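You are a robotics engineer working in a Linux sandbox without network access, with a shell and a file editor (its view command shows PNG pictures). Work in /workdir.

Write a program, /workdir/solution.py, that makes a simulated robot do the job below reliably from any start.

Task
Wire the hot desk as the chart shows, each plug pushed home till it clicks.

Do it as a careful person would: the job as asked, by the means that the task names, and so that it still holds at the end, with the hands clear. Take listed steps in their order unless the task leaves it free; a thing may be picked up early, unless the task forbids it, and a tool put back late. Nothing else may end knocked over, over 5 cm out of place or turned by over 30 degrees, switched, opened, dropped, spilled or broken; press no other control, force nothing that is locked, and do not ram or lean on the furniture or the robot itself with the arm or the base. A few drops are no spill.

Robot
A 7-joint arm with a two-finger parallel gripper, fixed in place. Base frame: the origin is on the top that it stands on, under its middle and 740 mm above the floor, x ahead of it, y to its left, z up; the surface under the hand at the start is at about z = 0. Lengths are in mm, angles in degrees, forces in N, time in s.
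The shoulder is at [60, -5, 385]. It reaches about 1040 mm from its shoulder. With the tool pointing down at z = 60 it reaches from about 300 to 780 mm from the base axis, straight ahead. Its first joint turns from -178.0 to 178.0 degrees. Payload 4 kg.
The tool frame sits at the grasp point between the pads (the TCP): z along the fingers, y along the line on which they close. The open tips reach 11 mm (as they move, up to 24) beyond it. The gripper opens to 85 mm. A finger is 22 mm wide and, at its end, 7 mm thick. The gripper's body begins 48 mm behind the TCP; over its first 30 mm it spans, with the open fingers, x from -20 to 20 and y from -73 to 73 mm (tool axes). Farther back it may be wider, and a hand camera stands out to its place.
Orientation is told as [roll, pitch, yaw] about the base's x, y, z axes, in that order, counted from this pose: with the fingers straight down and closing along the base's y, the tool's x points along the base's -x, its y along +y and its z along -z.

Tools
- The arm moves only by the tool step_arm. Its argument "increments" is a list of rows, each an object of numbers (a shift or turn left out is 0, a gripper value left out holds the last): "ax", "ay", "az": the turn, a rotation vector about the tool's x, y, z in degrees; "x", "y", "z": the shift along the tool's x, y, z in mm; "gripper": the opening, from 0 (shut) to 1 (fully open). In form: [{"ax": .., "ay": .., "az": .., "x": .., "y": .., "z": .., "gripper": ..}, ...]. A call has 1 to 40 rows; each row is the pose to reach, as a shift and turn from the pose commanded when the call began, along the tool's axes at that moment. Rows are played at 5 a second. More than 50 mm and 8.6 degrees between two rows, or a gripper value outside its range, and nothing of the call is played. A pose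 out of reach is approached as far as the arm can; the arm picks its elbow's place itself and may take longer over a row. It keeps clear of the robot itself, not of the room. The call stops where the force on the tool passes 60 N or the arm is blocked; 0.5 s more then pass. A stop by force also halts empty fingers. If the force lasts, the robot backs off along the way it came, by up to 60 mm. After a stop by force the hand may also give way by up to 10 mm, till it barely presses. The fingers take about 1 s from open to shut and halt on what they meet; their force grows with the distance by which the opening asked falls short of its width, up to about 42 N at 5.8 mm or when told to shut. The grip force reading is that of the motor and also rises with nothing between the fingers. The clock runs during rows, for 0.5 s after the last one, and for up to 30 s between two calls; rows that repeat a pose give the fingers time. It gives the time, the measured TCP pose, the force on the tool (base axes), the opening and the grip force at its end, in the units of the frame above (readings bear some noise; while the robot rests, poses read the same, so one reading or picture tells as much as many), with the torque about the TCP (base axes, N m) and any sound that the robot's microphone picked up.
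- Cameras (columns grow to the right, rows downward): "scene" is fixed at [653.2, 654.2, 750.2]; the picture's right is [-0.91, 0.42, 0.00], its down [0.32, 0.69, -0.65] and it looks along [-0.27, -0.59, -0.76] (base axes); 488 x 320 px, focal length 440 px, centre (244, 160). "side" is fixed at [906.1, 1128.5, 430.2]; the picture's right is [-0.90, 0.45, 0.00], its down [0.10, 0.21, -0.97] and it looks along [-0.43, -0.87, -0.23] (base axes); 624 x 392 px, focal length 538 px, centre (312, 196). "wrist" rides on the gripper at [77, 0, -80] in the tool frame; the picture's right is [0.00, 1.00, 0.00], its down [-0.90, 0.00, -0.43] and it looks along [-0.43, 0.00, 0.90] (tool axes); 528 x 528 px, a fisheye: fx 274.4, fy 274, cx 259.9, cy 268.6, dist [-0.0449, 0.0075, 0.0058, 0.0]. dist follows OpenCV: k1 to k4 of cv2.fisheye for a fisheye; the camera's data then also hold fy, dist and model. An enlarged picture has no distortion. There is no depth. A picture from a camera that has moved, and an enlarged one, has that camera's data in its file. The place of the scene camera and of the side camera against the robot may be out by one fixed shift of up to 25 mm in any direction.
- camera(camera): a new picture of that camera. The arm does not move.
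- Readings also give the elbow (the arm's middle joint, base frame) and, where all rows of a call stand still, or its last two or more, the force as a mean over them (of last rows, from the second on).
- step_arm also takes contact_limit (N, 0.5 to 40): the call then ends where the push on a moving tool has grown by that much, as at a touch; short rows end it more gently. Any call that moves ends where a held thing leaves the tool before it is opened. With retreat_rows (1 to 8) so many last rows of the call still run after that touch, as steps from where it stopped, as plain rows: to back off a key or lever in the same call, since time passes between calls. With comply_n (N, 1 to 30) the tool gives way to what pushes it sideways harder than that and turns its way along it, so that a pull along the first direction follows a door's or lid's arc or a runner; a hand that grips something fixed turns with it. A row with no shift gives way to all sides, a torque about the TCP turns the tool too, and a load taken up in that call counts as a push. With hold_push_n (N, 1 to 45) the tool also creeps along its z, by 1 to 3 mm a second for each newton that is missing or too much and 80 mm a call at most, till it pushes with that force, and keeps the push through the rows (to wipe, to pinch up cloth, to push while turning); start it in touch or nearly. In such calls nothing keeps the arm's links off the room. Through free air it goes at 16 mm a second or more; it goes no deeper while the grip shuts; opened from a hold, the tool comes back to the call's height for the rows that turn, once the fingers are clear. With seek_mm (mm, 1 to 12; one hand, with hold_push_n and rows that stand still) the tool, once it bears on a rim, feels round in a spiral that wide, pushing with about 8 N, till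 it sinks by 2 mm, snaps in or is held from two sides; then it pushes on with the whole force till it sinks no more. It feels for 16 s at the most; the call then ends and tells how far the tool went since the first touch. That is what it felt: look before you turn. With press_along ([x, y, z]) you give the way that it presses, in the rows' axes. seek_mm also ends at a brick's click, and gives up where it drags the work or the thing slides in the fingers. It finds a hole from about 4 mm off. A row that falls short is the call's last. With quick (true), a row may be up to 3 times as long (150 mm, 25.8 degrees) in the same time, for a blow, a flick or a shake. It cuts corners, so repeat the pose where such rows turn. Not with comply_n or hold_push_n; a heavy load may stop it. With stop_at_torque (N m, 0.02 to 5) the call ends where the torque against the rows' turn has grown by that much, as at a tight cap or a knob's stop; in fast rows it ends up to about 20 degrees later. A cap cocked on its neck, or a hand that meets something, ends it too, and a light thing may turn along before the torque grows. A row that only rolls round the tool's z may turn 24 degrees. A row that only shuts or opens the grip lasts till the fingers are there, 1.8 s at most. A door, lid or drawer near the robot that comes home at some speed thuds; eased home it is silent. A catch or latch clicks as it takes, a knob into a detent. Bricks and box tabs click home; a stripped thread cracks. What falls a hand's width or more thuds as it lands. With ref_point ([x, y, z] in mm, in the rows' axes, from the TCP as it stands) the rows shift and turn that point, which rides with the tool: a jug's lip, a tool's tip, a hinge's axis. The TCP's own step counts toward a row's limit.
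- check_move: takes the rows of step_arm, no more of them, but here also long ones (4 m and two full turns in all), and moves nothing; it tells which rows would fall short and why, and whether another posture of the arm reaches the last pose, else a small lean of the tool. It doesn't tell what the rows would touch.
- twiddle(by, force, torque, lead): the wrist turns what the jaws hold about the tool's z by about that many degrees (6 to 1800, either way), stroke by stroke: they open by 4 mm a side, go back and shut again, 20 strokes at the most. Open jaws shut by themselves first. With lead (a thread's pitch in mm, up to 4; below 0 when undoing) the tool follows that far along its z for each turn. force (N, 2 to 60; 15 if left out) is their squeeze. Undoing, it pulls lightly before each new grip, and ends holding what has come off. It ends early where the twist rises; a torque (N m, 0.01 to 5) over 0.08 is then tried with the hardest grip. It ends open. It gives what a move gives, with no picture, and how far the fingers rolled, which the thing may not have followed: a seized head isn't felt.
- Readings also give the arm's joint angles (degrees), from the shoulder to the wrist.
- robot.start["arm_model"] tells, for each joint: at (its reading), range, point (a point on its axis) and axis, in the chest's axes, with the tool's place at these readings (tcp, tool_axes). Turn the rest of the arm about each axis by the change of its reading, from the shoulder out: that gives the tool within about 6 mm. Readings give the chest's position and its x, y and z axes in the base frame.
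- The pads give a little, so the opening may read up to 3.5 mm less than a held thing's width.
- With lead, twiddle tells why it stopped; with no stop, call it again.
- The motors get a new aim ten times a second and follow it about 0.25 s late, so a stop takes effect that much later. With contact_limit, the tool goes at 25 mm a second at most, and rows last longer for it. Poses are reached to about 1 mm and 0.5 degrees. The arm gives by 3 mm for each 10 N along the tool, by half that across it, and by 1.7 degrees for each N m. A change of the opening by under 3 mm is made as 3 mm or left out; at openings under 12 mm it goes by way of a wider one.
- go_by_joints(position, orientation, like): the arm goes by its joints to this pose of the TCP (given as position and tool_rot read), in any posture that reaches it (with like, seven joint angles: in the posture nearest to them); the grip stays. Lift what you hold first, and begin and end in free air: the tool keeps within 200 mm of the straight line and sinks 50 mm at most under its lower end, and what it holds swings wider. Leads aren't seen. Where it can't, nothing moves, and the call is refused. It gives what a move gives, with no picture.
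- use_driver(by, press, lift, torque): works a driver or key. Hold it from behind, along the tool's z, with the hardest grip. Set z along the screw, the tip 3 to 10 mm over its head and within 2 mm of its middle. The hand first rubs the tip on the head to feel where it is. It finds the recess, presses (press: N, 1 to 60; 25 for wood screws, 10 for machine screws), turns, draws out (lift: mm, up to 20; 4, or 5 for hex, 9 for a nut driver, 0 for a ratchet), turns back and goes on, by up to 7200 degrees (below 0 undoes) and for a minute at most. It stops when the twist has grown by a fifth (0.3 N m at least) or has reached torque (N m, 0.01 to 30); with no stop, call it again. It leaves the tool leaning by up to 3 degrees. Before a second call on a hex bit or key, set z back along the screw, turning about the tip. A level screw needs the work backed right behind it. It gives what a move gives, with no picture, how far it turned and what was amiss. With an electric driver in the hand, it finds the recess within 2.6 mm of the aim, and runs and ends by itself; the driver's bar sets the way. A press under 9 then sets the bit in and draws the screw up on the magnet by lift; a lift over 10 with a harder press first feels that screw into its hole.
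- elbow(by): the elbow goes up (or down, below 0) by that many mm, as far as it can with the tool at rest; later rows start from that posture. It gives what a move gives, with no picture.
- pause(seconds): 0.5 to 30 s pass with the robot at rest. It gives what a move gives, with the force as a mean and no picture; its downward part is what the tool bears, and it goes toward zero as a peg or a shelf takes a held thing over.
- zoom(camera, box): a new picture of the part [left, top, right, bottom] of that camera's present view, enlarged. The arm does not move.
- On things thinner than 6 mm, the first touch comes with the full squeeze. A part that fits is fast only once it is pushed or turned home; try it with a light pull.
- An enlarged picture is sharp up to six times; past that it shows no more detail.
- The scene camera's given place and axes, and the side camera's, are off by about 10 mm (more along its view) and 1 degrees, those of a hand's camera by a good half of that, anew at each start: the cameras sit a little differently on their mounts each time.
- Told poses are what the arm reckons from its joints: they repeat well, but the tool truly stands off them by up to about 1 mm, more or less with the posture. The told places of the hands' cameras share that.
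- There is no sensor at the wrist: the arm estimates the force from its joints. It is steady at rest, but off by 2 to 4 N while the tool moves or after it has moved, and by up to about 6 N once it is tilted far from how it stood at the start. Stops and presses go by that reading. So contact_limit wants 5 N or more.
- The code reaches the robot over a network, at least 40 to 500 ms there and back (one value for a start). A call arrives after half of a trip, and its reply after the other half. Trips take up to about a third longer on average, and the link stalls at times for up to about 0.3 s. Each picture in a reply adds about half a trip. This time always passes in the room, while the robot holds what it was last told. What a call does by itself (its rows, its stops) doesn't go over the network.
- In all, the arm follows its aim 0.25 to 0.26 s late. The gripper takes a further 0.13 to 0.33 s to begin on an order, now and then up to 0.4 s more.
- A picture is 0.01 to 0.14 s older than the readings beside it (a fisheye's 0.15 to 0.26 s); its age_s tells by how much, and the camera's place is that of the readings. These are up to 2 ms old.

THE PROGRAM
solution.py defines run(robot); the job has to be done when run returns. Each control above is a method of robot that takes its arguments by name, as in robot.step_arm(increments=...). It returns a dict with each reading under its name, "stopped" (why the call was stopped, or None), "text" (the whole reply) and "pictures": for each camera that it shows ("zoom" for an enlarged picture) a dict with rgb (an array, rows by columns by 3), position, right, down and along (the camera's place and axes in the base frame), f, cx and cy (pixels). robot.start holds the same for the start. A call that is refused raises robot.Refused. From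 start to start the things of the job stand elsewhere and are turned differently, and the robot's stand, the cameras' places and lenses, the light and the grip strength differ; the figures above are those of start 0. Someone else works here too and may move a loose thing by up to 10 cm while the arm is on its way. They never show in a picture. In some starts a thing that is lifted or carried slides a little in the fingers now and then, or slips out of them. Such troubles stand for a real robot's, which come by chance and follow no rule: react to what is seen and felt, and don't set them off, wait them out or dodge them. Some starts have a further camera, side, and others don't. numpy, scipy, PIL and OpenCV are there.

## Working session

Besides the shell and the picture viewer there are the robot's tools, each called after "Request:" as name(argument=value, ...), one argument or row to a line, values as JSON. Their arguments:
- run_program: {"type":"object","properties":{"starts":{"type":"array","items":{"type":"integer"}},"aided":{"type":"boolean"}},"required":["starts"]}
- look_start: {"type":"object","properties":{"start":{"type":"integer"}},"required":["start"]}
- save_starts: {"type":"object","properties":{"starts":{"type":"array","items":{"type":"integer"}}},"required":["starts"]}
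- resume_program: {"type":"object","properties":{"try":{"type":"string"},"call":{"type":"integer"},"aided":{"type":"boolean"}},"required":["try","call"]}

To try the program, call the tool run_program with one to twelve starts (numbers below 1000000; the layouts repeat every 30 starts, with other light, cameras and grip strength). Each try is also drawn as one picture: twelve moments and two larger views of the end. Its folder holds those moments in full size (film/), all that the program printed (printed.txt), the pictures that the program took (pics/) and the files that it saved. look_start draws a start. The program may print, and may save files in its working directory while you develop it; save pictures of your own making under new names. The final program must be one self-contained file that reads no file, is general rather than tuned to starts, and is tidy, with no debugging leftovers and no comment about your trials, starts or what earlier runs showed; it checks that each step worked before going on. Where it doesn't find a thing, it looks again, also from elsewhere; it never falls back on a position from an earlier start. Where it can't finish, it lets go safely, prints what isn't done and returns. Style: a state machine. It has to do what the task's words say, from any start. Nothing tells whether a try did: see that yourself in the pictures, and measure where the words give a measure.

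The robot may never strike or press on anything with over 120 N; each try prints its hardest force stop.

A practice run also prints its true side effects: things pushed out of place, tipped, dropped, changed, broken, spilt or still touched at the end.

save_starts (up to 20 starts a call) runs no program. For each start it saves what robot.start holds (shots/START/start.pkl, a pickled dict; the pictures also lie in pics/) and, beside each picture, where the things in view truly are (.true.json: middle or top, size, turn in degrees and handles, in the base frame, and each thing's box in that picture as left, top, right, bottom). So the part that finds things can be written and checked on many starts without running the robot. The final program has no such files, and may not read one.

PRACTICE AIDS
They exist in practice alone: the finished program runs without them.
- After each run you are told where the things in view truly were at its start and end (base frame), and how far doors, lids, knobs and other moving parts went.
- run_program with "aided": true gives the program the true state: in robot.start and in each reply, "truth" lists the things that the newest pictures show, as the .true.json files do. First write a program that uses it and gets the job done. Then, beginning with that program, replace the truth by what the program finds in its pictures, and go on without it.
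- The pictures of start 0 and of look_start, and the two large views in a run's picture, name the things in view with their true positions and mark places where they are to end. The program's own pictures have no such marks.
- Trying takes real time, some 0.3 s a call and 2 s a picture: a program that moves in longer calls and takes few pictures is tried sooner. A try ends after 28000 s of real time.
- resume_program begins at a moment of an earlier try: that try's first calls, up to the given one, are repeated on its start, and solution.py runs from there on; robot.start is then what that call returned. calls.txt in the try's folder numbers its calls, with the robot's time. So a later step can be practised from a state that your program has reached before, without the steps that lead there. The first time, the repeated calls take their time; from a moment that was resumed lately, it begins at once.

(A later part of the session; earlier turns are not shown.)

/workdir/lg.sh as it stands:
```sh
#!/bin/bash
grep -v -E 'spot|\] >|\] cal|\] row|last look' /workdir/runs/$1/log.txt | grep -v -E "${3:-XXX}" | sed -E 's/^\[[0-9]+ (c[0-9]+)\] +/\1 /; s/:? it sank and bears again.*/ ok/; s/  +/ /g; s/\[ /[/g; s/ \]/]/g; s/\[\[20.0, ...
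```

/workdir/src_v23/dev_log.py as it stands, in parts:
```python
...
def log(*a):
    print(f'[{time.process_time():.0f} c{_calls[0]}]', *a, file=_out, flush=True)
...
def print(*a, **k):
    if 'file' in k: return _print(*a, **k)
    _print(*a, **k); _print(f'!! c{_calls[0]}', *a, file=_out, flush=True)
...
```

Request:
run_program(
  starts=[198,199,200,201,202,203,204,205,206,207,208,209],
)

```text
start 198: the program ran to its end; ended at 1134 s after 575 calls; force stops 0; side effects: none; picture: runs/034_start198/film.png
truly, at the start (base frame, mm): blue lead middle [376.0, 269.0, 4.0]; blue plug middle [522.0, 409.0, 7.0], turned -46.0 degrees; blue plug middle [235.0, 125.0, 7.0], turned 134.0 degrees; white lead middle [345.0, 250.0, 2.0]; white plug middle [520.0, 348.0, 5.0], turned -60.0 degrees; white plug middle [171.0, 151.0, 5.0], turned 119.0 degrees; yellow lead middle [369.0, 94.0, 3.0]; yellow plug middle [490.0, 257.0, 7.0], turned -37.0 degrees; yellow plug middle [249.0, -69.0, 7.0], turned 143.0 degrees; black lead middle [474.0, 157.0, 3.0]; black plug middle [613.0, 302.0, 6.0], turned -44.0 degrees; black plug middle [336.0, 12.0, 6.0], turned 136.0 degrees
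truly, at the end (base frame, mm): blue lead middle [530.0, 83.0, 132.0]; blue plug middle [587.0, 184.0, 44.0], turned 45.0 degrees; blue plug middle [460.0, 57.0, 52.0], turned 45.0 degrees; white lead middle [639.0, 187.0, 133.0]; white plug middle [672.0, 269.0, 38.0], turned 47.0 degrees; white plug middle [555.0, 152.0, 45.0], turned 44.0 degrees; yellow lead middle [407.0, -38.0, 86.0]; yellow plug middle [424.0, 21.0, 52.0], turned 45.0 degrees; yellow plug middle [317.0, -86.0, 42.0], turned 45.0 degrees; black lead middle [592.0, 119.0, 129.0]; black plug middle [619.0, 215.0, 45.0], turned 45.0 degrees; black plug middle [495.0, 92.0, 53.0], turned 45.0 degrees
All plugs are home.

start 199: the program ran to its end; ended at 985 s after 548 calls; force stops 0; side effects: none; picture: runs/034_start199/film.png
truly, at the start (base frame, mm): blue lead middle [508.0, 124.0, 3.0]; blue plug middle [313.0, 177.0, 7.0], turned 75.0 degrees; blue plug middle [703.0, 71.0, 7.0], turned -105.0 degrees; white lead middle [466.0, 205.0, 2.0]; white plug middle [275.0, 267.0, 5.0], turned 72.0 degrees; white plug middle [657.0, 144.0, 5.0], turned -108.0 degrees; yellow lead middle [665.0, 230.0, 3.0]; yellow plug middle [463.0, 239.0, 7.0], turned 96.0 degrees; yellow plug middle [863.0, 191.0, 7.0], turned -103.0 degrees; black lead middle [541.0, 285.0, 3.0]; black plug middle [341.0, 270.0, 6.0], turned 93.0 degrees; black plug middle [741.0, 297.0, 6.0], turned -86.0 degrees
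truly, at the end (base frame, mm): blue lead middle [514.0, 403.0, 143.0]; blue plug middle [405.0, 385.0, 44.0], turned 180.0 degrees; blue plug middle [585.0, 385.0, 52.0], turned -180.0 degrees; white lead middle [369.0, 429.0, 126.0]; white plug middle [285.0, 385.0, 38.0], turned -180.0 degrees; white plug middle [450.0, 385.0, 46.0], turned 180.0 degrees; yellow lead middle [694.0, 410.0, 88.0]; yellow plug middle [635.0, 385.0, 52.0], turned 180.0 degrees; yellow plug middle [787.0, 385.0, 42.0], turned 180.0 degrees; black lead middle [446.0, 445.0, 103.0]; black plug middle [360.0, 385.0, 45.0], turned 90.0 degrees; black plug middle [535.0, 385.0, 53.0], turned -180.0 degrees
All plugs are home.

start 200: the program ran to its end; ended at 3364 s after 1745 calls; force stops 0; side effects: none; picture: runs/034_start200/film.png
truly, at the start (base frame, mm): blue lead middle [634.0, 101.0, 3.0]; blue plug middle [432.0, 84.0, 7.0], turned 102.0 degrees; blue plug middle [835.0, 91.0, 7.0], turned -95.0 degrees; white lead middle [546.0, 161.0, 2.0]; white plug middle [354.0, 105.0, 5.0], turned 105.0 degrees; white plug middle [739.0, 215.0, 5.0], turned -74.0 degrees; yellow lead middle [734.0, 264.0, 3.0]; yellow plug middle [532.0, 266.0, 7.0], turned 90.0 degrees; yellow plug middle [937.0, 263.0, 7.0], turned -90.0 degrees; black lead middle [534.0, 302.0, 3.0]; black plug middle [335.0, 276.0, 6.0], turned 97.0 degrees; black plug middle [733.0, 328.0, 6.0], turned -83.0 degrees; axle plate middle [95.0, 350.0, 14.0], turned 90.0 degrees; axle plate middle [95.0, 440.0, 14.0], turned 90.0 degrees; plate rest middle [95.0, 395.0, 5.0], turned 0.0 degrees; thumb nut middle [135.0, 265.0, 7.0], turned 180.0 degrees
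truly, at the end (base frame, mm): blue lead middle [520.0, 395.0, 94.0]; blue plug middle [405.0, 385.0, 44.0], turned 0.0 degrees; blue plug middle [585.0, 385.0, 52.0], turned 0.0 degrees; white lead middle [368.0, 449.0, 94.0]; white plug middle [285.0, 385.0, 38.0], turned -178.0 degrees; white plug middle [450.0, 385.0, 46.0], turned 179.0 degrees; yellow lead middle [675.0, 416.0, 87.0]; yellow plug middle [787.0, 385.0, 42.0], turned 180.0 degrees; yellow plug middle [634.0, 385.0, 52.0], turned 180.0 degrees; black lead middle [500.0, 393.0, 83.0]; black plug middle [535.0, 385.0, 54.0], turned 21.0 degrees; black plug middle [361.0, 385.0, 46.0], turned -1.0 degrees
take: the fingers did not close on the yellow plug alone
The black plug has come loose from dock POWER.
insert: something is in the way above panel DATA
insert: the blue plug has shifted far in the fingers
push_home: the blue plug does not click into panel DATA
The yellow plug has come loose from panel PHONE.
take: the blue plug has shifted far in the fingers
All plugs are home.

start 201: the program ran to its end; ended at 933 s after 543 calls; force stops 0; side effects: none; picture: runs/034_start201/film.png
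truly, at the start (base frame, mm): blue lead middle [567.0, 210.0, 3.0]; blue plug middle [366.0, 188.0, 7.0], turned 96.0 degrees; blue plug middle [768.0, 232.0, 7.0], turned -84.0 degrees; white lead middle [434.0, 268.0, 3.0]; white plug middle [242.0, 324.0, 5.0], turned 74.0 degrees; white plug middle [626.0, 212.0, 6.0], turned -107.0 degrees; yellow lead middle [663.0, 290.0, 3.0]; yellow plug middle [461.0, 304.0, 8.0], turned 85.0 degrees; yellow plug middle [866.0, 286.0, 7.0], turned -90.0 degrees; black lead middle [566.0, 295.0, 3.0]; black plug middle [368.0, 267.0, 7.0], turned 102.0 degrees; black plug middle [765.0, 318.0, 6.0], turned -82.0 degrees; wiring chart middle [460.0, 568.0, 140.0], turned 0.0 degrees; thumb nut middle [135.0, 265.0, 7.0], turned 180.0 degrees; corner brush middle [135.0, 192.0, 11.0], turned 180.0 degrees; axle plate middle [95.0, 350.0, 14.0], turned 90.0 degrees
truly, at the end (base frame, mm): blue lead middle [514.0, 407.0, 142.0]; blue plug middle [405.0, 385.0, 44.0], turned 180.0 degrees; blue plug middle [585.0, 386.0, 52.0], turned -180.0 degrees; white lead middle [373.0, 432.0, 123.0]; white plug middle [285.0, 385.0, 38.0], turned -180.0 degrees; white plug middle [450.0, 385.0, 46.0], turned 180.0 degrees; yellow lead middle [725.0, 356.0, 133.0]; yellow plug middle [635.0, 385.0, 52.0], turned -180.0 degrees; yellow plug middle [787.0, 385.0, 42.0], turned 180.0 degrees; black lead middle [446.0, 430.0, 132.0]; black plug middle [360.0, 385.0, 45.0], turned 90.0 degrees; black plug middle [535.0, 385.0, 53.0], turned -179.0 degrees
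All plugs are home.

start 202: the program ran to its end; ended at 1142 s after 545 calls; force stops 0; side effects: none; picture: runs/034_start202/film.png
truly, at the start (base frame, mm): blue lead middle [326.0, 227.0, 3.0]; blue plug middle [463.0, 376.0, 7.0], turned -43.0 degrees; blue plug middle [189.0, 78.0, 7.0], turned 137.0 degrees; white lead middle [437.0, 260.0, 2.0]; white plug middle [581.0, 399.0, 5.0], turned -46.0 degrees; white plug middle [292.0, 121.0, 5.0], turned 134.0 degrees; yellow lead middle [305.0, 38.0, 3.0]; yellow plug middle [445.0, 185.0, 7.0], turned -44.0 degrees; yellow plug middle [165.0, -108.0, 7.0], turned 136.0 degrees; black lead middle [438.0, 159.0, 3.0]; black plug middle [567.0, 313.0, 6.0], turned -40.0 degrees; black plug middle [309.0, 5.0, 6.0], turned 140.0 degrees; wiring chart middle [647.0, -38.0, 140.0], turned -133.0 degrees
truly, at the end (base frame, mm): blue lead middle [525.0, 96.0, 144.0]; blue plug middle [587.0, 184.0, 44.0], turned 45.0 degrees; blue plug middle [460.0, 56.0, 52.0], turned 45.0 degrees; white lead middle [643.0, 183.0, 130.0]; white plug middle [672.0, 269.0, 38.0], turned 45.0 degrees; white plug middle [555.0, 152.0, 46.0], turned 45.0 degrees; yellow lead middle [392.0, -82.0, 102.0]; yellow plug middle [424.0, 21.0, 52.0], turned -135.0 degrees; yellow plug middle [317.0, -86.0, 42.0], turned 44.0 degrees; black lead middle [598.0, 118.0, 70.0]; black plug middle [619.0, 215.0, 45.0], turned -45.0 degrees; black plug middle [495.0, 92.0, 53.0], turned 45.0 degrees
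All plugs are home.

start 203: the program ran to its end; ended at 6437 s after 2904 calls; force stops 1, the hardest at 60 N; side effects: none; picture: runs/034_start203/film.png
truly, at the start (base frame, mm): blue lead middle [479.0, 43.0, 4.0]; blue plug middle [607.0, 196.0, 7.0], turned -46.0 degrees; blue plug middle [334.0, -89.0, 7.0], turned 118.0 degrees; white lead middle [426.0, 109.0, 2.0]; white plug middle [579.0, 239.0, 5.0], turned -50.0 degrees; white plug middle [273.0, -20.0, 5.0], turned 130.0 degrees; yellow lead middle [376.0, 4.0, 4.0]; yellow plug middle [522.0, 138.0, 7.0], turned -57.0 degrees; yellow plug middle [241.0, -145.0, 7.0], turned 133.0 degrees; black lead middle [398.0, 19.0, 3.0]; black plug middle [571.0, 113.0, 6.0], turned -52.0 degrees; black plug middle [236.0, -91.0, 6.0], turned 136.0 degrees
truly, at the end (base frame, mm): blue lead middle [605.0, 84.0, 64.0]; blue plug middle [531.0, -14.0, 52.0], turned -135.0 degrees; blue plug middle [657.0, 112.0, 44.0], turned 45.0 degrees; white lead middle [730.0, 97.0, 97.0]; white plug middle [743.0, 198.0, 38.0], turned 46.0 degrees; white plug middle [626.0, 81.0, 46.0], turned 45.0 degrees; yellow lead middle [447.0, -131.0, 70.0]; yellow plug middle [495.0, -50.0, 52.0], turned -135.0 degrees; yellow plug middle [388.0, -157.0, 42.0], turned 45.0 degrees; black lead middle [604.0, 91.0, 43.0]; black plug middle [689.0, 144.0, 46.0], turned 42.0 degrees; black plug middle [566.0, 21.0, 53.0], turned 135.0 degrees
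take: the fingers met something beside the black plug
take: the fingers met something beside the black plug
The black plug has come loose from panel POWER.
inspect: the yellow plug does not show clearly
inspect: the yellow plug does not show clearly
take: the fingers met something beside the yellow plug
The black plug has come loose from panel POWER.
The blue plug has come loose from panel DATA.
inspect: the blue plug does not show clearly
take: the fingers met something beside the blue plug
take: the blue plug does not come up
The blue plug has come loose from dock DATA.
inspect: the blue plug does not show clearly
inspect: the blue plug does not show clearly
take: the yellow plug has shifted far in the fingers
inspect: the yellow plug is no longer there
hoist: the arm was held up on its way (stopped in row 3: the arm was blocked (upper arm on something outside); the commanded pose is now the measured one)
The black plug has come loose from dock POWER.
carry: no free way for the yellow plug
take: the fingers did not close on the blue plug alone
insert: the blue plug has shifted far in the fingers
take: no free way for the arm
take: no free way for the arm
insert: the blue plug has shifted far in the fingers
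All plugs are home.

start 204: the program ran to its end; ended at 2164 s after 1193 calls; force stops 0; side effects: none; picture: runs/034_start204/film.png
truly, at the start (base frame, mm): blue lead middle [501.0, 147.0, 3.0]; blue plug middle [303.0, 187.0, 7.0], turned 79.0 degrees; blue plug middle [700.0, 107.0, 7.0], turned -101.0 degrees; white lead middle [447.0, 245.0, 2.0]; white plug middle [246.0, 255.0, 5.0], turned 87.0 degrees; white plug middle [647.0, 231.0, 5.0], turned -94.0 degrees; yellow lead middle [696.0, 260.0, 3.0]; yellow plug middle [497.0, 265.0, 7.0], turned 80.0 degrees; yellow plug middle [894.0, 247.0, 7.0], turned -101.0 degrees; black lead middle [624.0, 279.0, 4.0]; black plug middle [429.0, 319.0, 6.0], turned 80.0 degrees; black plug middle [817.0, 227.0, 6.0], turned -105.0 degrees; axle plate middle [95.0, 440.0, 14.0], turned 90.0 degrees; plate rest middle [95.0, 395.0, 5.0], turned 0.0 degrees; axle plate middle [95.0, 350.0, 14.0], turned 90.0 degrees; thumb nut middle [135.0, 265.0, 7.0], turned 180.0 degrees
truly, at the end (base frame, mm): blue lead middle [522.0, 394.0, 77.0]; blue plug middle [405.0, 385.0, 44.0], turned 180.0 degrees; blue plug middle [585.0, 385.0, 52.0], turned 180.0 degrees; white lead middle [365.0, 428.0, 126.0]; white plug middle [285.0, 385.0, 38.0], turned 180.0 degrees; white plug middle [450.0, 385.0, 46.0], turned 180.0 degrees; yellow lead middle [680.0, 417.0, 75.0]; yellow plug middle [635.0, 385.0, 52.0], turned 179.0 degrees; yellow plug middle [787.0, 385.0, 42.0], turned 180.0 degrees; black lead middle [461.0, 402.0, 64.0]; black plug middle [360.0, 385.0, 45.0], turned 0.0 degrees; black plug middle [535.0, 385.0, 54.0], turned 1.0 degrees
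inspect: the black plug does not show clearly
inspect: the black plug does not show clearly
push_home: the white plug does not click into dock USB
All plugs are home.

start 205: the program ran to its end; ended at 993 s after 558 calls; force stops 0; side effects: none; picture: runs/034_start205/film.png
truly, at the start (base frame, mm): blue lead middle [417.0, 185.0, 4.0]; blue plug middle [226.0, 250.0, 7.0], turned 68.0 degrees; blue plug middle [600.0, 106.0, 7.0], turned -121.0 degrees; white lead middle [541.0, 167.0, 2.0]; white plug middle [349.0, 112.0, 5.0], turned 103.0 degrees; white plug middle [736.0, 215.0, 5.0], turned -78.0 degrees; yellow lead middle [605.0, 218.0, 3.0]; yellow plug middle [403.0, 202.0, 7.0], turned 93.0 degrees; yellow plug middle [807.0, 235.0, 7.0], turned -85.0 degrees; black lead middle [574.0, 294.0, 3.0]; black plug middle [374.0, 286.0, 6.0], turned 92.0 degrees; black plug middle [775.0, 302.0, 6.0], turned -88.0 degrees; axle plate middle [95.0, 440.0, 14.0], turned 90.0 degrees; axle plate middle [95.0, 350.0, 14.0], turned 90.0 degrees; plate rest middle [95.0, 395.0, 5.0], turned 0.0 degrees; wiring chart middle [513.0, 583.0, 140.0], turned 3.0 degrees
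truly, at the end (base frame, mm): blue lead middle [520.0, 422.0, 123.0]; blue plug middle [405.0, 385.0, 44.0], turned 180.0 degrees; blue plug middle [585.0, 385.0, 51.0], turned -180.0 degrees; white lead middle [368.0, 419.0, 134.0]; white plug middle [285.0, 385.0, 38.0], turned 180.0 degrees; white plug middle [450.0, 385.0, 46.0], turned 180.0 degrees; yellow lead middle [685.0, 412.0, 86.0]; yellow plug middle [635.0, 385.0, 52.0], turned 180.0 degrees; yellow plug middle [787.0, 385.0, 42.0], turned 180.0 degrees; black lead middle [450.0, 445.0, 101.0]; black plug middle [360.0, 385.0, 45.0], turned 90.0 degrees; black plug middle [535.0, 385.0, 53.0], turned -180.0 degrees
All plugs are home.

start 206: the program ran to its end; ended at 3701 s after 1957 calls; force stops 2, the hardest at 60 N; side effects: none; picture: runs/034_start206/film.png
truly, at the start (base frame, mm): blue lead middle [437.0, 323.0, 3.0]; blue plug middle [591.0, 454.0, 7.0], turned -49.0 degrees; blue plug middle [284.0, 190.0, 7.0], turned 131.0 degrees; white lead middle [474.0, 295.0, 2.0]; white plug middle [626.0, 426.0, 5.0], turned -49.0 degrees; white plug middle [322.0, 165.0, 5.0], turned 133.0 degrees; yellow lead middle [339.0, 98.0, 5.0]; yellow plug middle [414.0, 280.0, 7.0], turned -33.0 degrees; yellow plug middle [243.0, -70.0, 7.0], turned 137.0 degrees; black lead middle [397.0, 148.0, 3.0]; black plug middle [556.0, 270.0, 6.0], turned -53.0 degrees; black plug middle [234.0, 30.0, 6.0], turned 128.0 degrees; wiring chart middle [674.0, -31.0, 140.0], turned -137.0 degrees
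truly, at the end (base frame, mm): blue lead middle [492.0, 84.0, 83.0]; blue plug middle [587.0, 184.0, 44.0], turned 45.0 degrees; blue plug middle [459.0, 56.0, 52.0], turned 45.0 degrees; white lead middle [574.0, 203.0, 117.0]; white plug middle [672.0, 269.0, 38.0], turned 45.0 degrees; white plug middle [555.0, 152.0, 46.0], turned 45.0 degrees; yellow lead middle [396.0, -29.0, 49.0]; yellow plug middle [425.0, 49.0, 50.0], turned -169.0 degrees; yellow plug middle [407.0, -23.0, 50.0], turned 98.0 degrees; black lead middle [592.0, 114.0, 123.0]; black plug middle [619.0, 216.0, 45.0], turned 45.0 degrees; black plug middle [495.0, 92.0, 53.0], turned 45.0 degrees
take: the fingers met something beside the yellow plug
take: the fingers met something beside the yellow plug
insert: the yellow plug has shifted far in the fingers
take: the yellow plug does not come up
inspect: the yellow plug does not show clearly
take: the yellow plug does not come up
inspect: the yellow plug does not show clearly
choose: no plug can be taken to its socket
choose: no plug can be taken to its socket
choose: no plug can be taken to its socket
choose: no plug can be taken to its socket
choose: no plug can be taken to its socket
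choose: no plug can be taken to its socket
choose: no plug can be taken to its socket
choose: no plug can be taken to its socket
choose: no plug can be taken to its socket
choose: no plug can be taken to its socket
choose: no plug can be taken to its socket
choose: no plug can be taken to its socket
choose: no plug can be taken to its socket
choose: no plug can be taken to its socket
choose: no plug can be taken to its socket
choose: no plug can be taken to its socket
choose: no plug can be taken to its socket
choose: no plug can be taken to its socket
choose: no plug can be taken to its socket
choose: no plug can be taken to its socket
choose: no plug can be taken to its socket
choose: no plug can be taken to its socket
choose: no plug can be taken to its socket
Not done: yellow lead at panel PHONE, yellow lead at phone LINE

start 207: the program ran to its end; ended at 1264 s after 639 calls; force stops 0; side effects: none; picture: runs/034_start207/film.png
truly, at the start (base frame, mm): blue lead middle [427.0, 168.0, 4.0]; blue plug middle [605.0, 265.0, 7.0], turned -59.0 degrees; blue plug middle [251.0, 67.0, 7.0], turned 123.0 degrees; white lead middle [429.0, 206.0, 2.0]; white plug middle [572.0, 344.0, 5.0], turned -47.0 degrees; white plug middle [312.0, 47.0, 5.0], turned 150.0 degrees; yellow lead middle [312.0, 86.0, 3.0]; yellow plug middle [436.0, 244.0, 7.0], turned -43.0 degrees; yellow plug middle [196.0, -80.0, 7.0], turned 143.0 degrees; black lead middle [409.0, 30.0, 3.0]; black plug middle [557.0, 167.0, 6.0], turned -47.0 degrees; black plug middle [262.0, -106.0, 6.0], turned 133.0 degrees; wiring chart middle [636.0, -119.0, 140.0], turned -142.0 degrees
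truly, at the end (base frame, mm): blue lead middle [529.0, 24.0, 144.0]; blue plug middle [587.0, 113.0, 44.0], turned 45.0 degrees; blue plug middle [460.0, -14.0, 52.0], turned 45.0 degrees; white lead middle [643.0, 104.0, 123.0]; white plug middle [672.0, 198.0, 38.0], turned 45.0 degrees; white plug middle [555.0, 81.0, 46.0], turned 45.0 degrees; yellow lead middle [374.0, -99.0, 73.0]; yellow plug middle [424.0, -50.0, 52.0], turned 44.0 degrees; yellow plug middle [317.0, -157.0, 42.0], turned -135.0 degrees; black lead middle [522.0, 70.0, 60.0]; black plug middle [495.0, 21.0, 53.0], turned 44.0 degrees; black plug middle [619.0, 145.0, 45.0], turned 45.0 degrees
All plugs are home.

start 208: the program ran to its end; ended at 1599 s after 900 calls; force stops 0; side effects: none; picture: runs/034_start208/film.png
truly, at the start (base frame, mm): blue lead middle [533.0, 198.0, 3.0]; blue plug middle [337.0, 250.0, 7.0], turned 75.0 degrees; blue plug middle [725.0, 136.0, 7.0], turned -104.0 degrees; white lead middle [510.0, 175.0, 4.0]; white plug middle [316.0, 129.0, 5.0], turned 103.0 degrees; white plug middle [705.0, 220.0, 5.0], turned -77.0 degrees; yellow lead middle [706.0, 294.0, 4.0]; yellow plug middle [507.0, 265.0, 7.0], turned 94.0 degrees; yellow plug middle [906.0, 325.0, 7.0], turned -83.0 degrees; black lead middle [624.0, 269.0, 3.0]; black plug middle [432.0, 314.0, 6.0], turned 86.0 degrees; black plug middle [817.0, 231.0, 6.0], turned -94.0 degrees
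truly, at the end (base frame, mm): blue lead middle [507.0, 386.0, 64.0]; blue plug middle [404.0, 384.0, 44.0], turned 180.0 degrees; blue plug middle [585.0, 385.0, 52.0], turned 180.0 degrees; white lead middle [364.0, 377.0, 53.0]; white plug middle [285.0, 385.0, 38.0], turned -179.0 degrees; white plug middle [450.0, 385.0, 46.0], turned 0.0 degrees; yellow lead middle [696.0, 415.0, 91.0]; yellow plug middle [635.0, 385.0, 52.0], turned -180.0 degrees; yellow plug middle [787.0, 385.0, 42.0], turned 180.0 degrees; black lead middle [443.0, 429.0, 83.0]; black plug middle [490.0, 365.0, 10.0], turned 26.0 degrees; black plug middle [360.0, 385.0, 45.0], turned 0.0 degrees
The black plug has come loose from dock POWER.
inspect: the black plug is no longer there
inspect: the black plug is no longer there
inspect: the black plug is no longer there
inspect: the black plug is no longer there
All plugs are home.

start 209: the program ran to its end; ended at 1315 s after 619 calls; force stops 0; side effects: none; picture: runs/034_start209/film.png
truly, at the start (base frame, mm): blue lead middle [293.0, 235.0, 3.0]; blue plug middle [422.0, 391.0, 7.0], turned -40.0 degrees; blue plug middle [163.0, 80.0, 7.0], turned 140.0 degrees; white lead middle [327.0, 168.0, 2.0]; white plug middle [461.0, 317.0, 5.0], turned -42.0 degrees; white plug middle [193.0, 20.0, 5.0], turned 138.0 degrees; yellow lead middle [292.0, 52.0, 3.0]; yellow plug middle [434.0, 197.0, 7.0], turned -44.0 degrees; yellow plug middle [151.0, -93.0, 7.0], turned 136.0 degrees; black lead middle [414.0, 124.0, 3.0]; black plug middle [564.0, 258.0, 6.0], turned -48.0 degrees; black plug middle [264.0, -9.0, 6.0], turned 132.0 degrees
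truly, at the end (base frame, mm): blue lead middle [522.0, 93.0, 142.0]; blue plug middle [587.0, 184.0, 44.0], turned 45.0 degrees; blue plug middle [460.0, 57.0, 52.0], turned 45.0 degrees; white lead middle [644.0, 183.0, 130.0]; white plug middle [672.0, 269.0, 38.0], turned 45.0 degrees; white plug middle [555.0, 152.0, 46.0], turned 45.0 degrees; yellow lead middle [395.0, -67.0, 136.0]; yellow plug middle [424.0, 21.0, 51.0], turned 45.0 degrees; yellow plug middle [317.0, -86.0, 42.0], turned 45.0 degrees; black lead middle [584.0, 127.0, 139.0]; black plug middle [619.0, 215.0, 46.0], turned 45.0 degrees; black plug middle [495.0, 92.0, 53.0], turned 45.0 degrees
All plugs are home.
```

```bash
cd /workdir && X='spot|eased|> |last look|hold 1[0-9.]+ 0.[5-9][0-9]* -?0.[0-9] -?[01] |shut|follow|light [a-z]+ [A-Z]|parked|firm'; ./lg.sh 034_start208 150 "$X" | grep -v -E 'seen (light|dock [UD]|panel [DP][AH]|phone)'
```

```text
c52 drift [0.4 0.7 0.4] looks 7 n 39 9 miss 0.0 0.1 row [285.0 384.6 0.2] 0.0
c57 no plan direct_plan yellow [618 -58.] 7
c69 inspect yellow 0.9 [619.1 -60.0 6.3] 7 [-0.2 0.4] 
c69 plan (None, False) [0.5 0.3 -0.7]
c86 hold 15.7 0.8 1.3 0 
c111 inspect black 0.9 [146.2 -71.3 5.9] 176 [-0.6 -0.7] 
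c111 plan ('dock POWER', True) [-0.7 0.0 -0.6]
c141 push dock POWER 22 0 10.4 ['snap'] [0.6 0.0]
c166 inspect black 0.9 [316.9 -104.0 5.9] -37 [-0.6 -0.7] 
c166 plan ('panel POWER', True) [0.5 -0.4 -0.7]
c194 push panel POWER 22 0 10.7 ['snap'] [0.2 0.6]
c217 inspect yellow 0.9 [551.2 -110.6 6.2] 2 [0.0 0.2] 
c217 plan ('panel SPARE', False) [0.8 0.0 -0.5]
c260 inspect yellow panel SPARE 1.0 [399.8 0.1 58.1] -71 [-89.8 0.0] 
c260 plan ('phone LINE', True) [0.5 0 -0.8]
c288 push phone LINE 22 0 8.7 [] [1.3 -0.1]
c289 push phone LINE 25 0 9.8 [] [2.2 0.]
c290 push phone LINE 25 3 11.7 [] [2.7 0.3]
c291 push phone LINE 25 -3 17.2 ['snap'] [1.2 0.1]
c296 withdraw off [-5.6 0.1 -6.6] None [0.7 0.3 1.8]
c314 inspect yellow 0.9 [223.0 -120.4 6.4] -161 [-0.5 1.3] 
c314 plan ('panel PHONE', True) [-0.5 -0.1 -0.8]
c344 push panel PHONE 22 0 12.9 ['snap'] [0.4 -0.1]
c366 inspect blue 0.9 [53.6 -135.0 6.3] 165 [-0.6 0.0] 
c366 plan ('dock DATA', True) [-0.7 0.2 -0.5]
c393 push dock DATA 22 0 13.1 ['snap'] [0.4 -0.0]
c415 inspect blue 0.9 [349.8 -197.3 6.4] -50 [-0.4 -0.6] 
c415 plan ('panel DATA', True) [0.5 -0.6 -0.5]
c443 push panel DATA 22 0 13.4 ['snap'] [0.5 0.0]
c464 no plan direct_plan white [380 -58.] -38
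c475 inspect white 0.9 [379.4 -61.2 12.2] -26 [-18.4 -70.8] 
c475 plan (None, False) [-0.1 0.1 -0.9]
c529 inspect white 0.9 [77.7 -190.9 7.8] -97 [-0.1 89.5] 
c529 plan ('light USB', True) [-0.0 -0.7 -0.6]
c564 push light USB 22 0 9.2 ['snap'] [0.4 -0.3]
c597 inspect white 0.9 [151.3 -63.5 7.8] -2 [0.0 88.2] 
c597 plan (None, False) [0.0 -0 -1.]
c640 inspect white 0.9 [209.0 -96.2 7.8] -13 [-0.0 88.4] 
c640 plan ('dock USB', True) [0.8 -0.1 -0.5]
c672 seek 4.3 [-0.5 -0.6] 
c674 push dock USB 22 0 5.3 [] [-0.2 -0.3]
c675 push dock USB 25 0 8.6 ['snap'] [-0.6 -0.5]
c681 heard pop go_by_joints
c683 heard pop go_by_joints
c688 seen dock POWER None 0.2 1.7
!! c692 The black plug has come loose from dock POWER.
c695 seen panel POWER None 0.3 8.1
c698 seen panel POWER 0 0.2 1.3
c701 seen panel POWER -0.5 0.2 1.7
c705 seen panel POWER 0.5 0.3 1.5
c725 seen panel POWER None 0.2 1.7
c728 seen panel POWER 0 0.3 1.9
c731 seen panel POWER -0.5 0.3 1.8
c734 seen panel POWER 0.5 0.3 1.7
!! c756 inspect: the black plug is no longer there
!! c770 inspect: the black plug is no longer there
c778 no plan direct_plan black [132 -40.] 128
!! c784 inspect: the black plug is no longer there
!! c798 inspect: the black plug is no longer there
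c806 no plan direct_plan black [206 -36.] 128
c806 no plan detour_plan black [206 -36.] 128
c815 drag touch black 34.0 [-0.5 -1.2 3.7]
c816 stopped step_arm stopped in row 5: the held thing left the tool; the commanded pose is now the measured one [-0.3, -1.1, 1.5]
c816 dragged 31.9 [-0.3 -1.1 1.5] stopped in row 5: the held thing left the tool; the commanded pose is now the measured one
c835 inspect black 0.9 [323.2 -79.3 5.8] 8 [-0.5 -0.4] 
c835 plan ('dock POWER', True) [0.8 0.1 -0.5]
c867 push dock POWER 22 0 10.6 ['snap'] [-0.0 -0.0]
c879 seen dock POWER None 0.9 0.5
c885 seen panel POWER 0 0.2 1.2
c888 seen panel POWER -0.5 0.2 1.2
c891 seen panel POWER 0.5 0.3 1.9
!! c900 All plugs are home.
```

View /workdir/runs/034_start208/film.png

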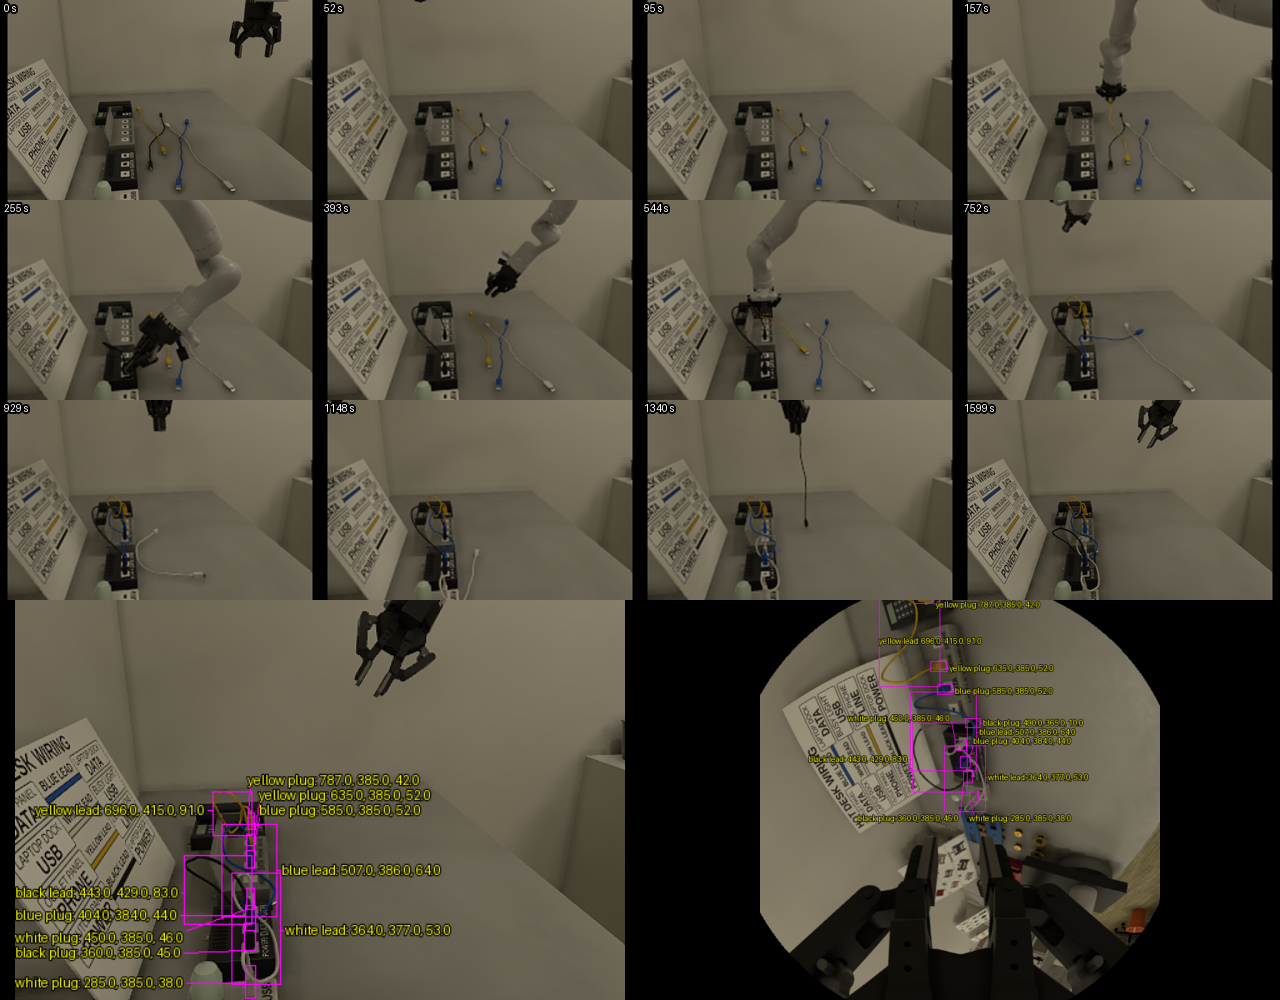

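```bash
cd /workdir && cat dn.py show.py; python3 show.py 4 330 $(python3 dn.py 034_start208 688 695 698 701 705 885 888 891); cat src/c_sockets.py | sed -n 1,75p
```

```text
import sys,re,glob
# dn.py RUN call... : dump files of the log lines with these call numbers
r='runs/'+sys.argv[1]; fs=sorted(glob.glob(r+'/d[0-9]*.pkl')); n=0; out=[]
for line in open(r+'/log.txt'):
    m=re.search(r'c(\d+)\]   (inspect|last look|hold|seen|shut) ',line)
    if m:
        k=2 if m[2]=='shut' else 1
        if m[1] in sys.argv[2:]: out+=fs[n:n+k]
        n+=k
print(*out)
from lib import *
ims=[]
for f in sys.argv[3:]:
    tag,vs,c,poses=pickle.load(open(f,'rb'))
    for d in vs:
        im=draw(mkview(d),poses[0],c,int(sys.argv[2])); cv2.putText(im,f[-26:-4],(2,12),0,.45,(255,0,0)); ims.append(im)
sheet(ims,int(sys.argv[1]),'v/c.png')
# ------------------------------------------------------------------ finding the sockets

def clear_of_hand(view, points):
    """Which points show in the part of the hand camera's field that the fingers leave free."""
    ray = unit((points - view.eye) @ view.hand[:3, :3])
    return view.shows(points) & (ray[..., 0] > -0.52 * np.hypot(ray[..., 0], ray[..., 2]))


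def plate_likeness(rgb):
    """How much each pixel of a 2 mm plan view looks like a dark hole in a bright plate."""
    grey = np.log(rgb.min(axis=2) + 12)

    def ring(radius):
        angles = np.arange(12) * np.pi / 6
        return np.sort([ndimage.shift(grey, (radius * np.sin(a), radius * np.cos(a)), order=1,
                                      mode="nearest") for a in angles], axis=0)

    plate, device = ring(4.5), ring(9.0)
    return np.clip(np.minimum(plate[1] - grey, plate.mean(axis=0) - device[7]), 0, 0.3)


def find_row(views):
    """The likeliest frame of the row of sockets in overview pictures, and its score (0 to 1)."""
    xs, ys = np.arange(100.0, 1050, 2), np.arange(-450.0, 750, 2)
    points = lattice(pose((0, 0, 35)), xs, ys)
    likeness = np.max([plate_likeness(view.colours(points)) * clear_of_hand(view, points)
                       for view in views], axis=0)
    likeness = cv2.GaussianBlur(ndimage.grey_dilation(likeness, size=3), (0, 0), 1.0)
    peaks = np.argwhere((likeness == ndimage.maximum_filter(likeness, 5)) & (likeness > 0.05))
    along = np.array([port.along for port in PORTS.values()]) / 2
    angles = np.radians(np.arange(0, 360, 0.5))[:, None]
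    best = (0.0, None)
    for (y, x), anchor in product(peaks, along[[2, 5]]):
        X, Y = x + np.cos(angles) * (along - anchor), y + np.sin(angles) * (along - anchor)
        scores = ndimage.map_coordinates(likeness, [Y, X], order=1)[:, 1:].mean(axis=1) / 0.3
        i = scores.argmax()
        if scores[i] > best[0]:
            origin = (xs[0] + 2 * X[i, 0], ys[0] + 2 * Y[i, 0], 0)
            best = (scores[i], frame(origin, level(np.degrees(angles[i, 0])), UP))
    return best


def socket_pattern(name, per_mm):
    """What a socket looks like from above: a dark hole in a bright plate."""
    kind = PORTS[name].kind
    half = np.array(PLATE) / 2 + 2
    x, y = np.meshgrid(*[np.arange(-round(h * per_mm), round(h * per_mm) + 1) / per_mm
                         for h in half])

    def inside(size):
        return np.minimum(size[0] / 2 - np.abs(x), size[1] / 2 - np.abs(y))

    hole = HOLES[kind][0] / 2 - np.hypot(x, y) if kind == "barrel" else inside(HOLES[kind])
    device = {"light": 0.92, "panel": 0.55}.get(name.split()[0], 0.15)
    shade = device + (1 - device) * np.clip(0.5 + inside(PLATE) / 0.5, 0, 1)
    return (shade - 0.9 * np.clip(0.5 + hole / 0.9, 0, 1)).astype(np.float32)


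def find_socket(view, name, near, search):
    """Where a socket's middle shows in the plane of the pose near, or None."""
    per_mm = 4
    pattern = socket_pattern(name, per_mm)
    reach = int(search * per_mm)
    xs, ys = [np.arange(-(n // 2) - reach, n // 2 + reach + 1) / per_mm for n in pattern.shape[::-1]]
    points = lattice(near, xs, ys)
    grey = view.colours(points).mean(axis=2)
    match = cv2.matchTemplate(grey, pattern, cv2.TM_CCOEFF_NORMED)
    y, x = np.unravel_index(match.argmax(), match.shape)
    patch = points[y:y + pattern.shape[0]:6, x:x + pattern.shape[1]:6]
    on_border = not (0 < x < 2 * reach and 0 < y < 2 * reach)
    if match[y, x] < 0.85 or on_border or not clear_of_hand(view, patch).all():
        return None
    fine = [0.5 * (a - c) / (a - 2 * b + c)
            for a, b, c in (match[y, x - 1:x + 2], match[y - 1:y + 2, x])]
    return place_in(near, [(x + fine[0] - reach) / per_mm, (y + fine[1] - reach) / per_mm, 0])
```

View /workdir/v/c.png

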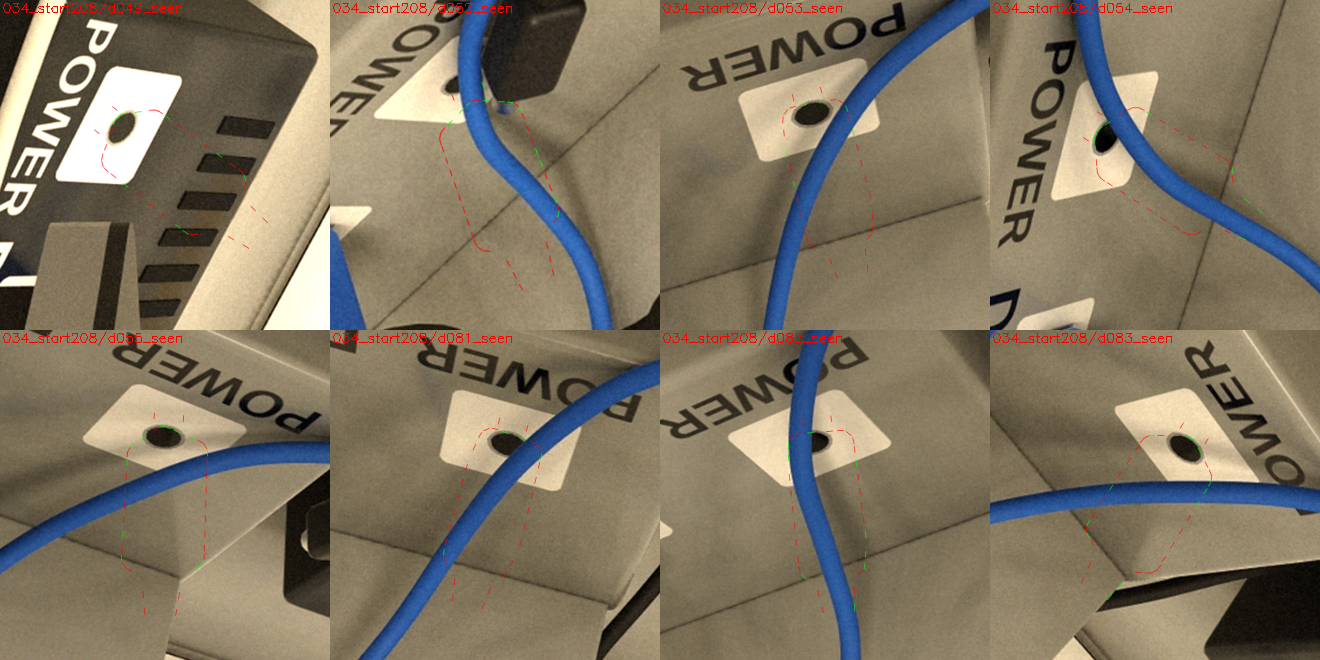

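```bash
cd /workdir && cat > an7.py <<'E'
import re,glob,collections
best=[]
for f in sorted(glob.glob('runs/0[23][0-9]*/log.txt')):
    cur=None
    for l in open(f):
        m=re.search(r'c(\d+)\]   seen (\w+ \w+) (\S+) ([\d.]+) (-?[\d.]+)',l)
        if m:
            if cur is None or cur[1]!=m[2]: cur=[f.split('/')[1],m[2],[],m[1]]; best.append(cur)
            cur[2].append((float(m[4]),float(m[5])))
        elif '> ' in l: cur=None
print(len(best), collections.Counter(round(max(b[2])[0],1) for b in best))
for b in best:
    if max(b[2])[0]<0.62: print(*b)
E
python3 an7.py; X='seen|spot|eased|> |last look|hold 1[0-9.]+ 0.[5-9][0-9]* -?0.[0-9] -?[01] |shut|follow|light [a-z]+ [A-Z]|parked|firm|push '; ./lg.sh 034_start206 130 "$X" | uniq -f2 | head -90
```

```text
480 Counter({1.0: 231, 0.9: 153, 0.8: 68, 0.7: 14, 0.6: 7, 0.3: 3, 0.4: 2, 0.5: 1, 0.2: 1})
020_start12 dock USB [(0.29, 1.0), (0.47, 0.9), (0.32, 0.9), (0.53, 1.0)] 940
023_start104 dock DATA [(0.57, 0.4)] 1585
027_start122 dock DATA [(0.61, 0.5)] 841
028_start164 dock POWER [(0.59, 0.0)] 1462
034_start203 panel DATA [(0.22, -0.3)] 1366
034_start203 dock DATA [(0.24, 0.2), (0.27, 0.1), (0.38, 0.5), (0.21, 0.4)] 1482
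034_start207 dock DATA [(0.6, 0.1)] 627
034_start208 dock POWER [(0.29, 1.7)] 688
034_start208 panel POWER [(0.3, 8.1), (0.2, 1.3), (0.25, 1.7), (0.39, 1.5)] 695
034_start208 panel POWER [(0.21, 1.7), (0.31, 1.9), (0.32, 1.8), (0.34, 1.7)] 725
034_start208 panel POWER [(0.2, 1.2), (0.28, 1.2), (0.35, 1.9)] 885
034_start209 dock DATA [(0.61, 0.1)] 605
c59 drift [-0.6 0.4 0.3] looks 7 n 37 9 miss 0.0 0.1 row [671.4 268.0 0.5] -135.1
c76 inspect black 0.9 [80.8 -83.3 5.6] 172 [-0.7 -0.5] 
c76 plan ('dock POWER', True) [-0.8 0.1 -0.5]
c140 inspect black 0.8 [346.0 -102.7 6.3] -37 [-4.7 1.2] [[2.5, 2.5], [20.0, 20.0]]
c140 put off
c155 inspect yellow 0.9 [540.9 -62.2 6.0] 1 [-0.2 -0.6] 
c155 plan ('panel PHONE', False) [0.5 0.0 -0.8]
c191 inspect yellow panel PHONE 1.0 [350.2 -0.0 59.0] 57 [-89.1 0.4] 
c191 plan ('phone LINE', True) [0.5 0 -0.8]
c243 inspect yellow 0.9 [242.5 -171.7 8.0] -151 [-6.8 -10.5] 
c243 plan (None, False) [-0.0 0.1 -0.9]
c275 no plan direct_plan yellow [234 -126.] 180
c287 inspect yellow 0.9 [233.7 -125.7 6.0] 176 [-0.5 0.2] 
c287 plan (None, False) [-0.0 0.0 -1.]
c313 no plan direct_plan yellow [260 -114.] 172
c324 inspect yellow 0.9 [259.9 -114.9 6.0] 173 [-0.5 0.1] 
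c324 plan (None, False) [-0.0 0.0 -1.]
c359 no plan direct_plan yellow [290 -96.] 172
c368 inspect black 0.9 [350.5 -121.1 5.5] -41 [-0.3 0.7] [[2.5, 20.0], [20.0, 20.0]]
c368 plan ('panel POWER', True) [0.6 -0.5 -0.5]
c414 no plan direct_plan yellow [208 -44.] 158
c425 inspect yellow 0.9 [208.5 -44.8 6.1] 161 [-0.9 0.2] [[20.0, 13.5], [20.0, 20.0]]
c425 plan (None, False) [0.1 -0.0 -0.9]
!! c439 take: the fingers met something beside the yellow plug
c449 no plan direct_plan yellow [210 -46.] 158
c458 inspect yellow 0.9 [208.5 -44.9 6.1] 161 [-0.6 -0.2] [[20.0, 14.5], [20.0, 20.0]]
c458 plan (None, False) [0.0 -0.0 -1.]
!! c471 take: the fingers met something beside the yellow plug
c491 drag touch yellow 13.1 [0.4 0.6 0.9]
c492 dragged 12.9 [3.2 -0.6 6.]
c515 inspect yellow phone LINE 1.0 [502.2 -0.0 43.4] 70 [-89.5 0.1] 
c515 plan HOIST [0.5 0.0 -0.8]
c528 heard pop step_arm
c580 inspect yellow 0.8 [503.1 -155.3 7.0] -74 [-0.2 89.0] 
c580 plan ('panel PHONE', False) [0.1 -0.6 -0.7]
c603 hold 12.7 0.1 0.1 0 
!! c603 insert: the yellow plug has shifted far in the fingers
c631 inspect yellow 0.9 [310.1 -69.5 5.9] 49 [0.0 -0.1] 
c631 plan ('panel PHONE', False) [0.5 0.6 -0.5]
c655 hold 15.2 0.5 -1.0 0 
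c671 inspect yellow panel PHONE 1.0 [350.2 -0 58.4] 56 [-89.6 0.1] 
c671 plan ('phone LINE', True) [0.5 0 -0.8]
c714 inspect white 0.9 [-79.0 -143.9 4.5] 176 [-0.2 -0.2] 
c714 plan ('light USB', True) [-0.8 0.0 -0.5]
c737 hold 16.1 0.6 1.1 0 
c771 inspect white 0.9 [241.1 -138.4 4.5] -57 [0.1 0.4] 
c771 plan ('dock USB', True) [0.4 -0.6 -0.6]
c821 inspect blue 0.9 [-72.5 -189.6 6.1] 176 [-0.7 0.4] 
c821 plan ('dock DATA', True) [-0.8 0.0 -0.5]
c874 inspect blue 0.9 [284.6 -196.9 6.1] -86 [-0.6 0.4] 
c874 plan ('panel DATA', True) [0.0 -0.7 -0.6]
c921 drag touch yellow 15.0 [2 -0.5 0.8]
c922 dragged 14.9 [0.7 -4.6 6.4]
c930 no plan direct_plan yellow [328 -120.] 135
c940 inspect yellow 0.9 [327.8 -120.9 8.1] 133 [-6.6 83.3] 
c940 plan (None, False) [0.0 -0.0 -1.]
c963 no plan direct_plan yellow [268 -108.] 158
c976 inspect yellow 0.9 [268.1 -108.7 10.1] 156 [-10.2 76.0] 
c976 plan (None, False) [0.1 0.1 -0.9]
c1008 no plan direct_plan yellow [294 -154.] 165
c1020 inspect yellow 0.9 [293.6 -155.6 10.1] 165 [-10.2 76.4] 
c1020 plan (None, False) [0.1 0.1 -0.9]
c1057 drag touch yellow 15.1 [0.8 -0.5 0.2]
c1058 stopped step_arm stopped in row 6: the force on the tool passed its limit at 60 N (the readings are from after the stop); th
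c1058 dragged 14.9 [1.6 -2 0.] stopped in row 6: the force on the tool passed its limit at 60 N (the readings are from after the s
c1077 no plan direct_plan yellow [268 -112.] 158
c1090 inspect yellow 0.9 [268.4 -113.1 9.4] 157 [-9.1 79.7] 
c1090 plan (None, False) [0.0 -0.0 -1.]
c1126 inspect yellow phone LINE 1.0 [501.6 0.1 43.4] 21 [-89.3 0.6] 
c1126 plan HOIST [0.5 0 -0.8]
c1139 heard pop step_arm
c1214 inspect yellow 0.9 [470.4 -141.7 7.7] 36 [-0.5 -24.5] [[2.5, 20.0], [2.5, 20.0]]
c1214 plan ('panel PHONE', False) [0.7 0.4 -0.5]
c1264 inspect yellow panel PHONE 1.0 [350.6 0.7 59.9] -137 [-87.5 -1.7] 
c1264 plan ('phone LINE', True) [0.4 -0.0 -0.8]
c1310 astray yellow
c1315 inspect yellow phone LINE 1.0 [501.6 0.2 43.2] 55 [-89.7 0.1] 
c1315 plan HOIST [0.5 0 -0.8]
c1328 heard pop step_arm
c1395 inspect yellow 0.9 [461.4 -145.1 8.3] -11 [-0.3 -59.3] 
c1395 plan ('panel PHONE', False) [0.8 -0.0 -0.5]
c1426 hold 12.7 0.4 -0.5 0 
c1430 seek 7.9 [-0.2 -0.4] ok
c1439 inspect yellow panel PHONE 1.0 [350.8 -0.1 58.1] 165 [-88.0 -1.8] 
c1439 plan ('phone LINE', True) [0.4 0.0 -0.8]
c1452 heard thud step_arm
c1452 stopped step_arm stopped in row 2: the force on the tool passed its limit at 60 N (the readings are from after the stop); th
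!! c1452 take: the yellow plug does not come up
c1465 inspect yellow panel PHONE 0.2 [350.5 -0.2 57.9] 163 [-88.1 -1.7] 
!! c1465 inspect: the yellow plug does not show clearly
```

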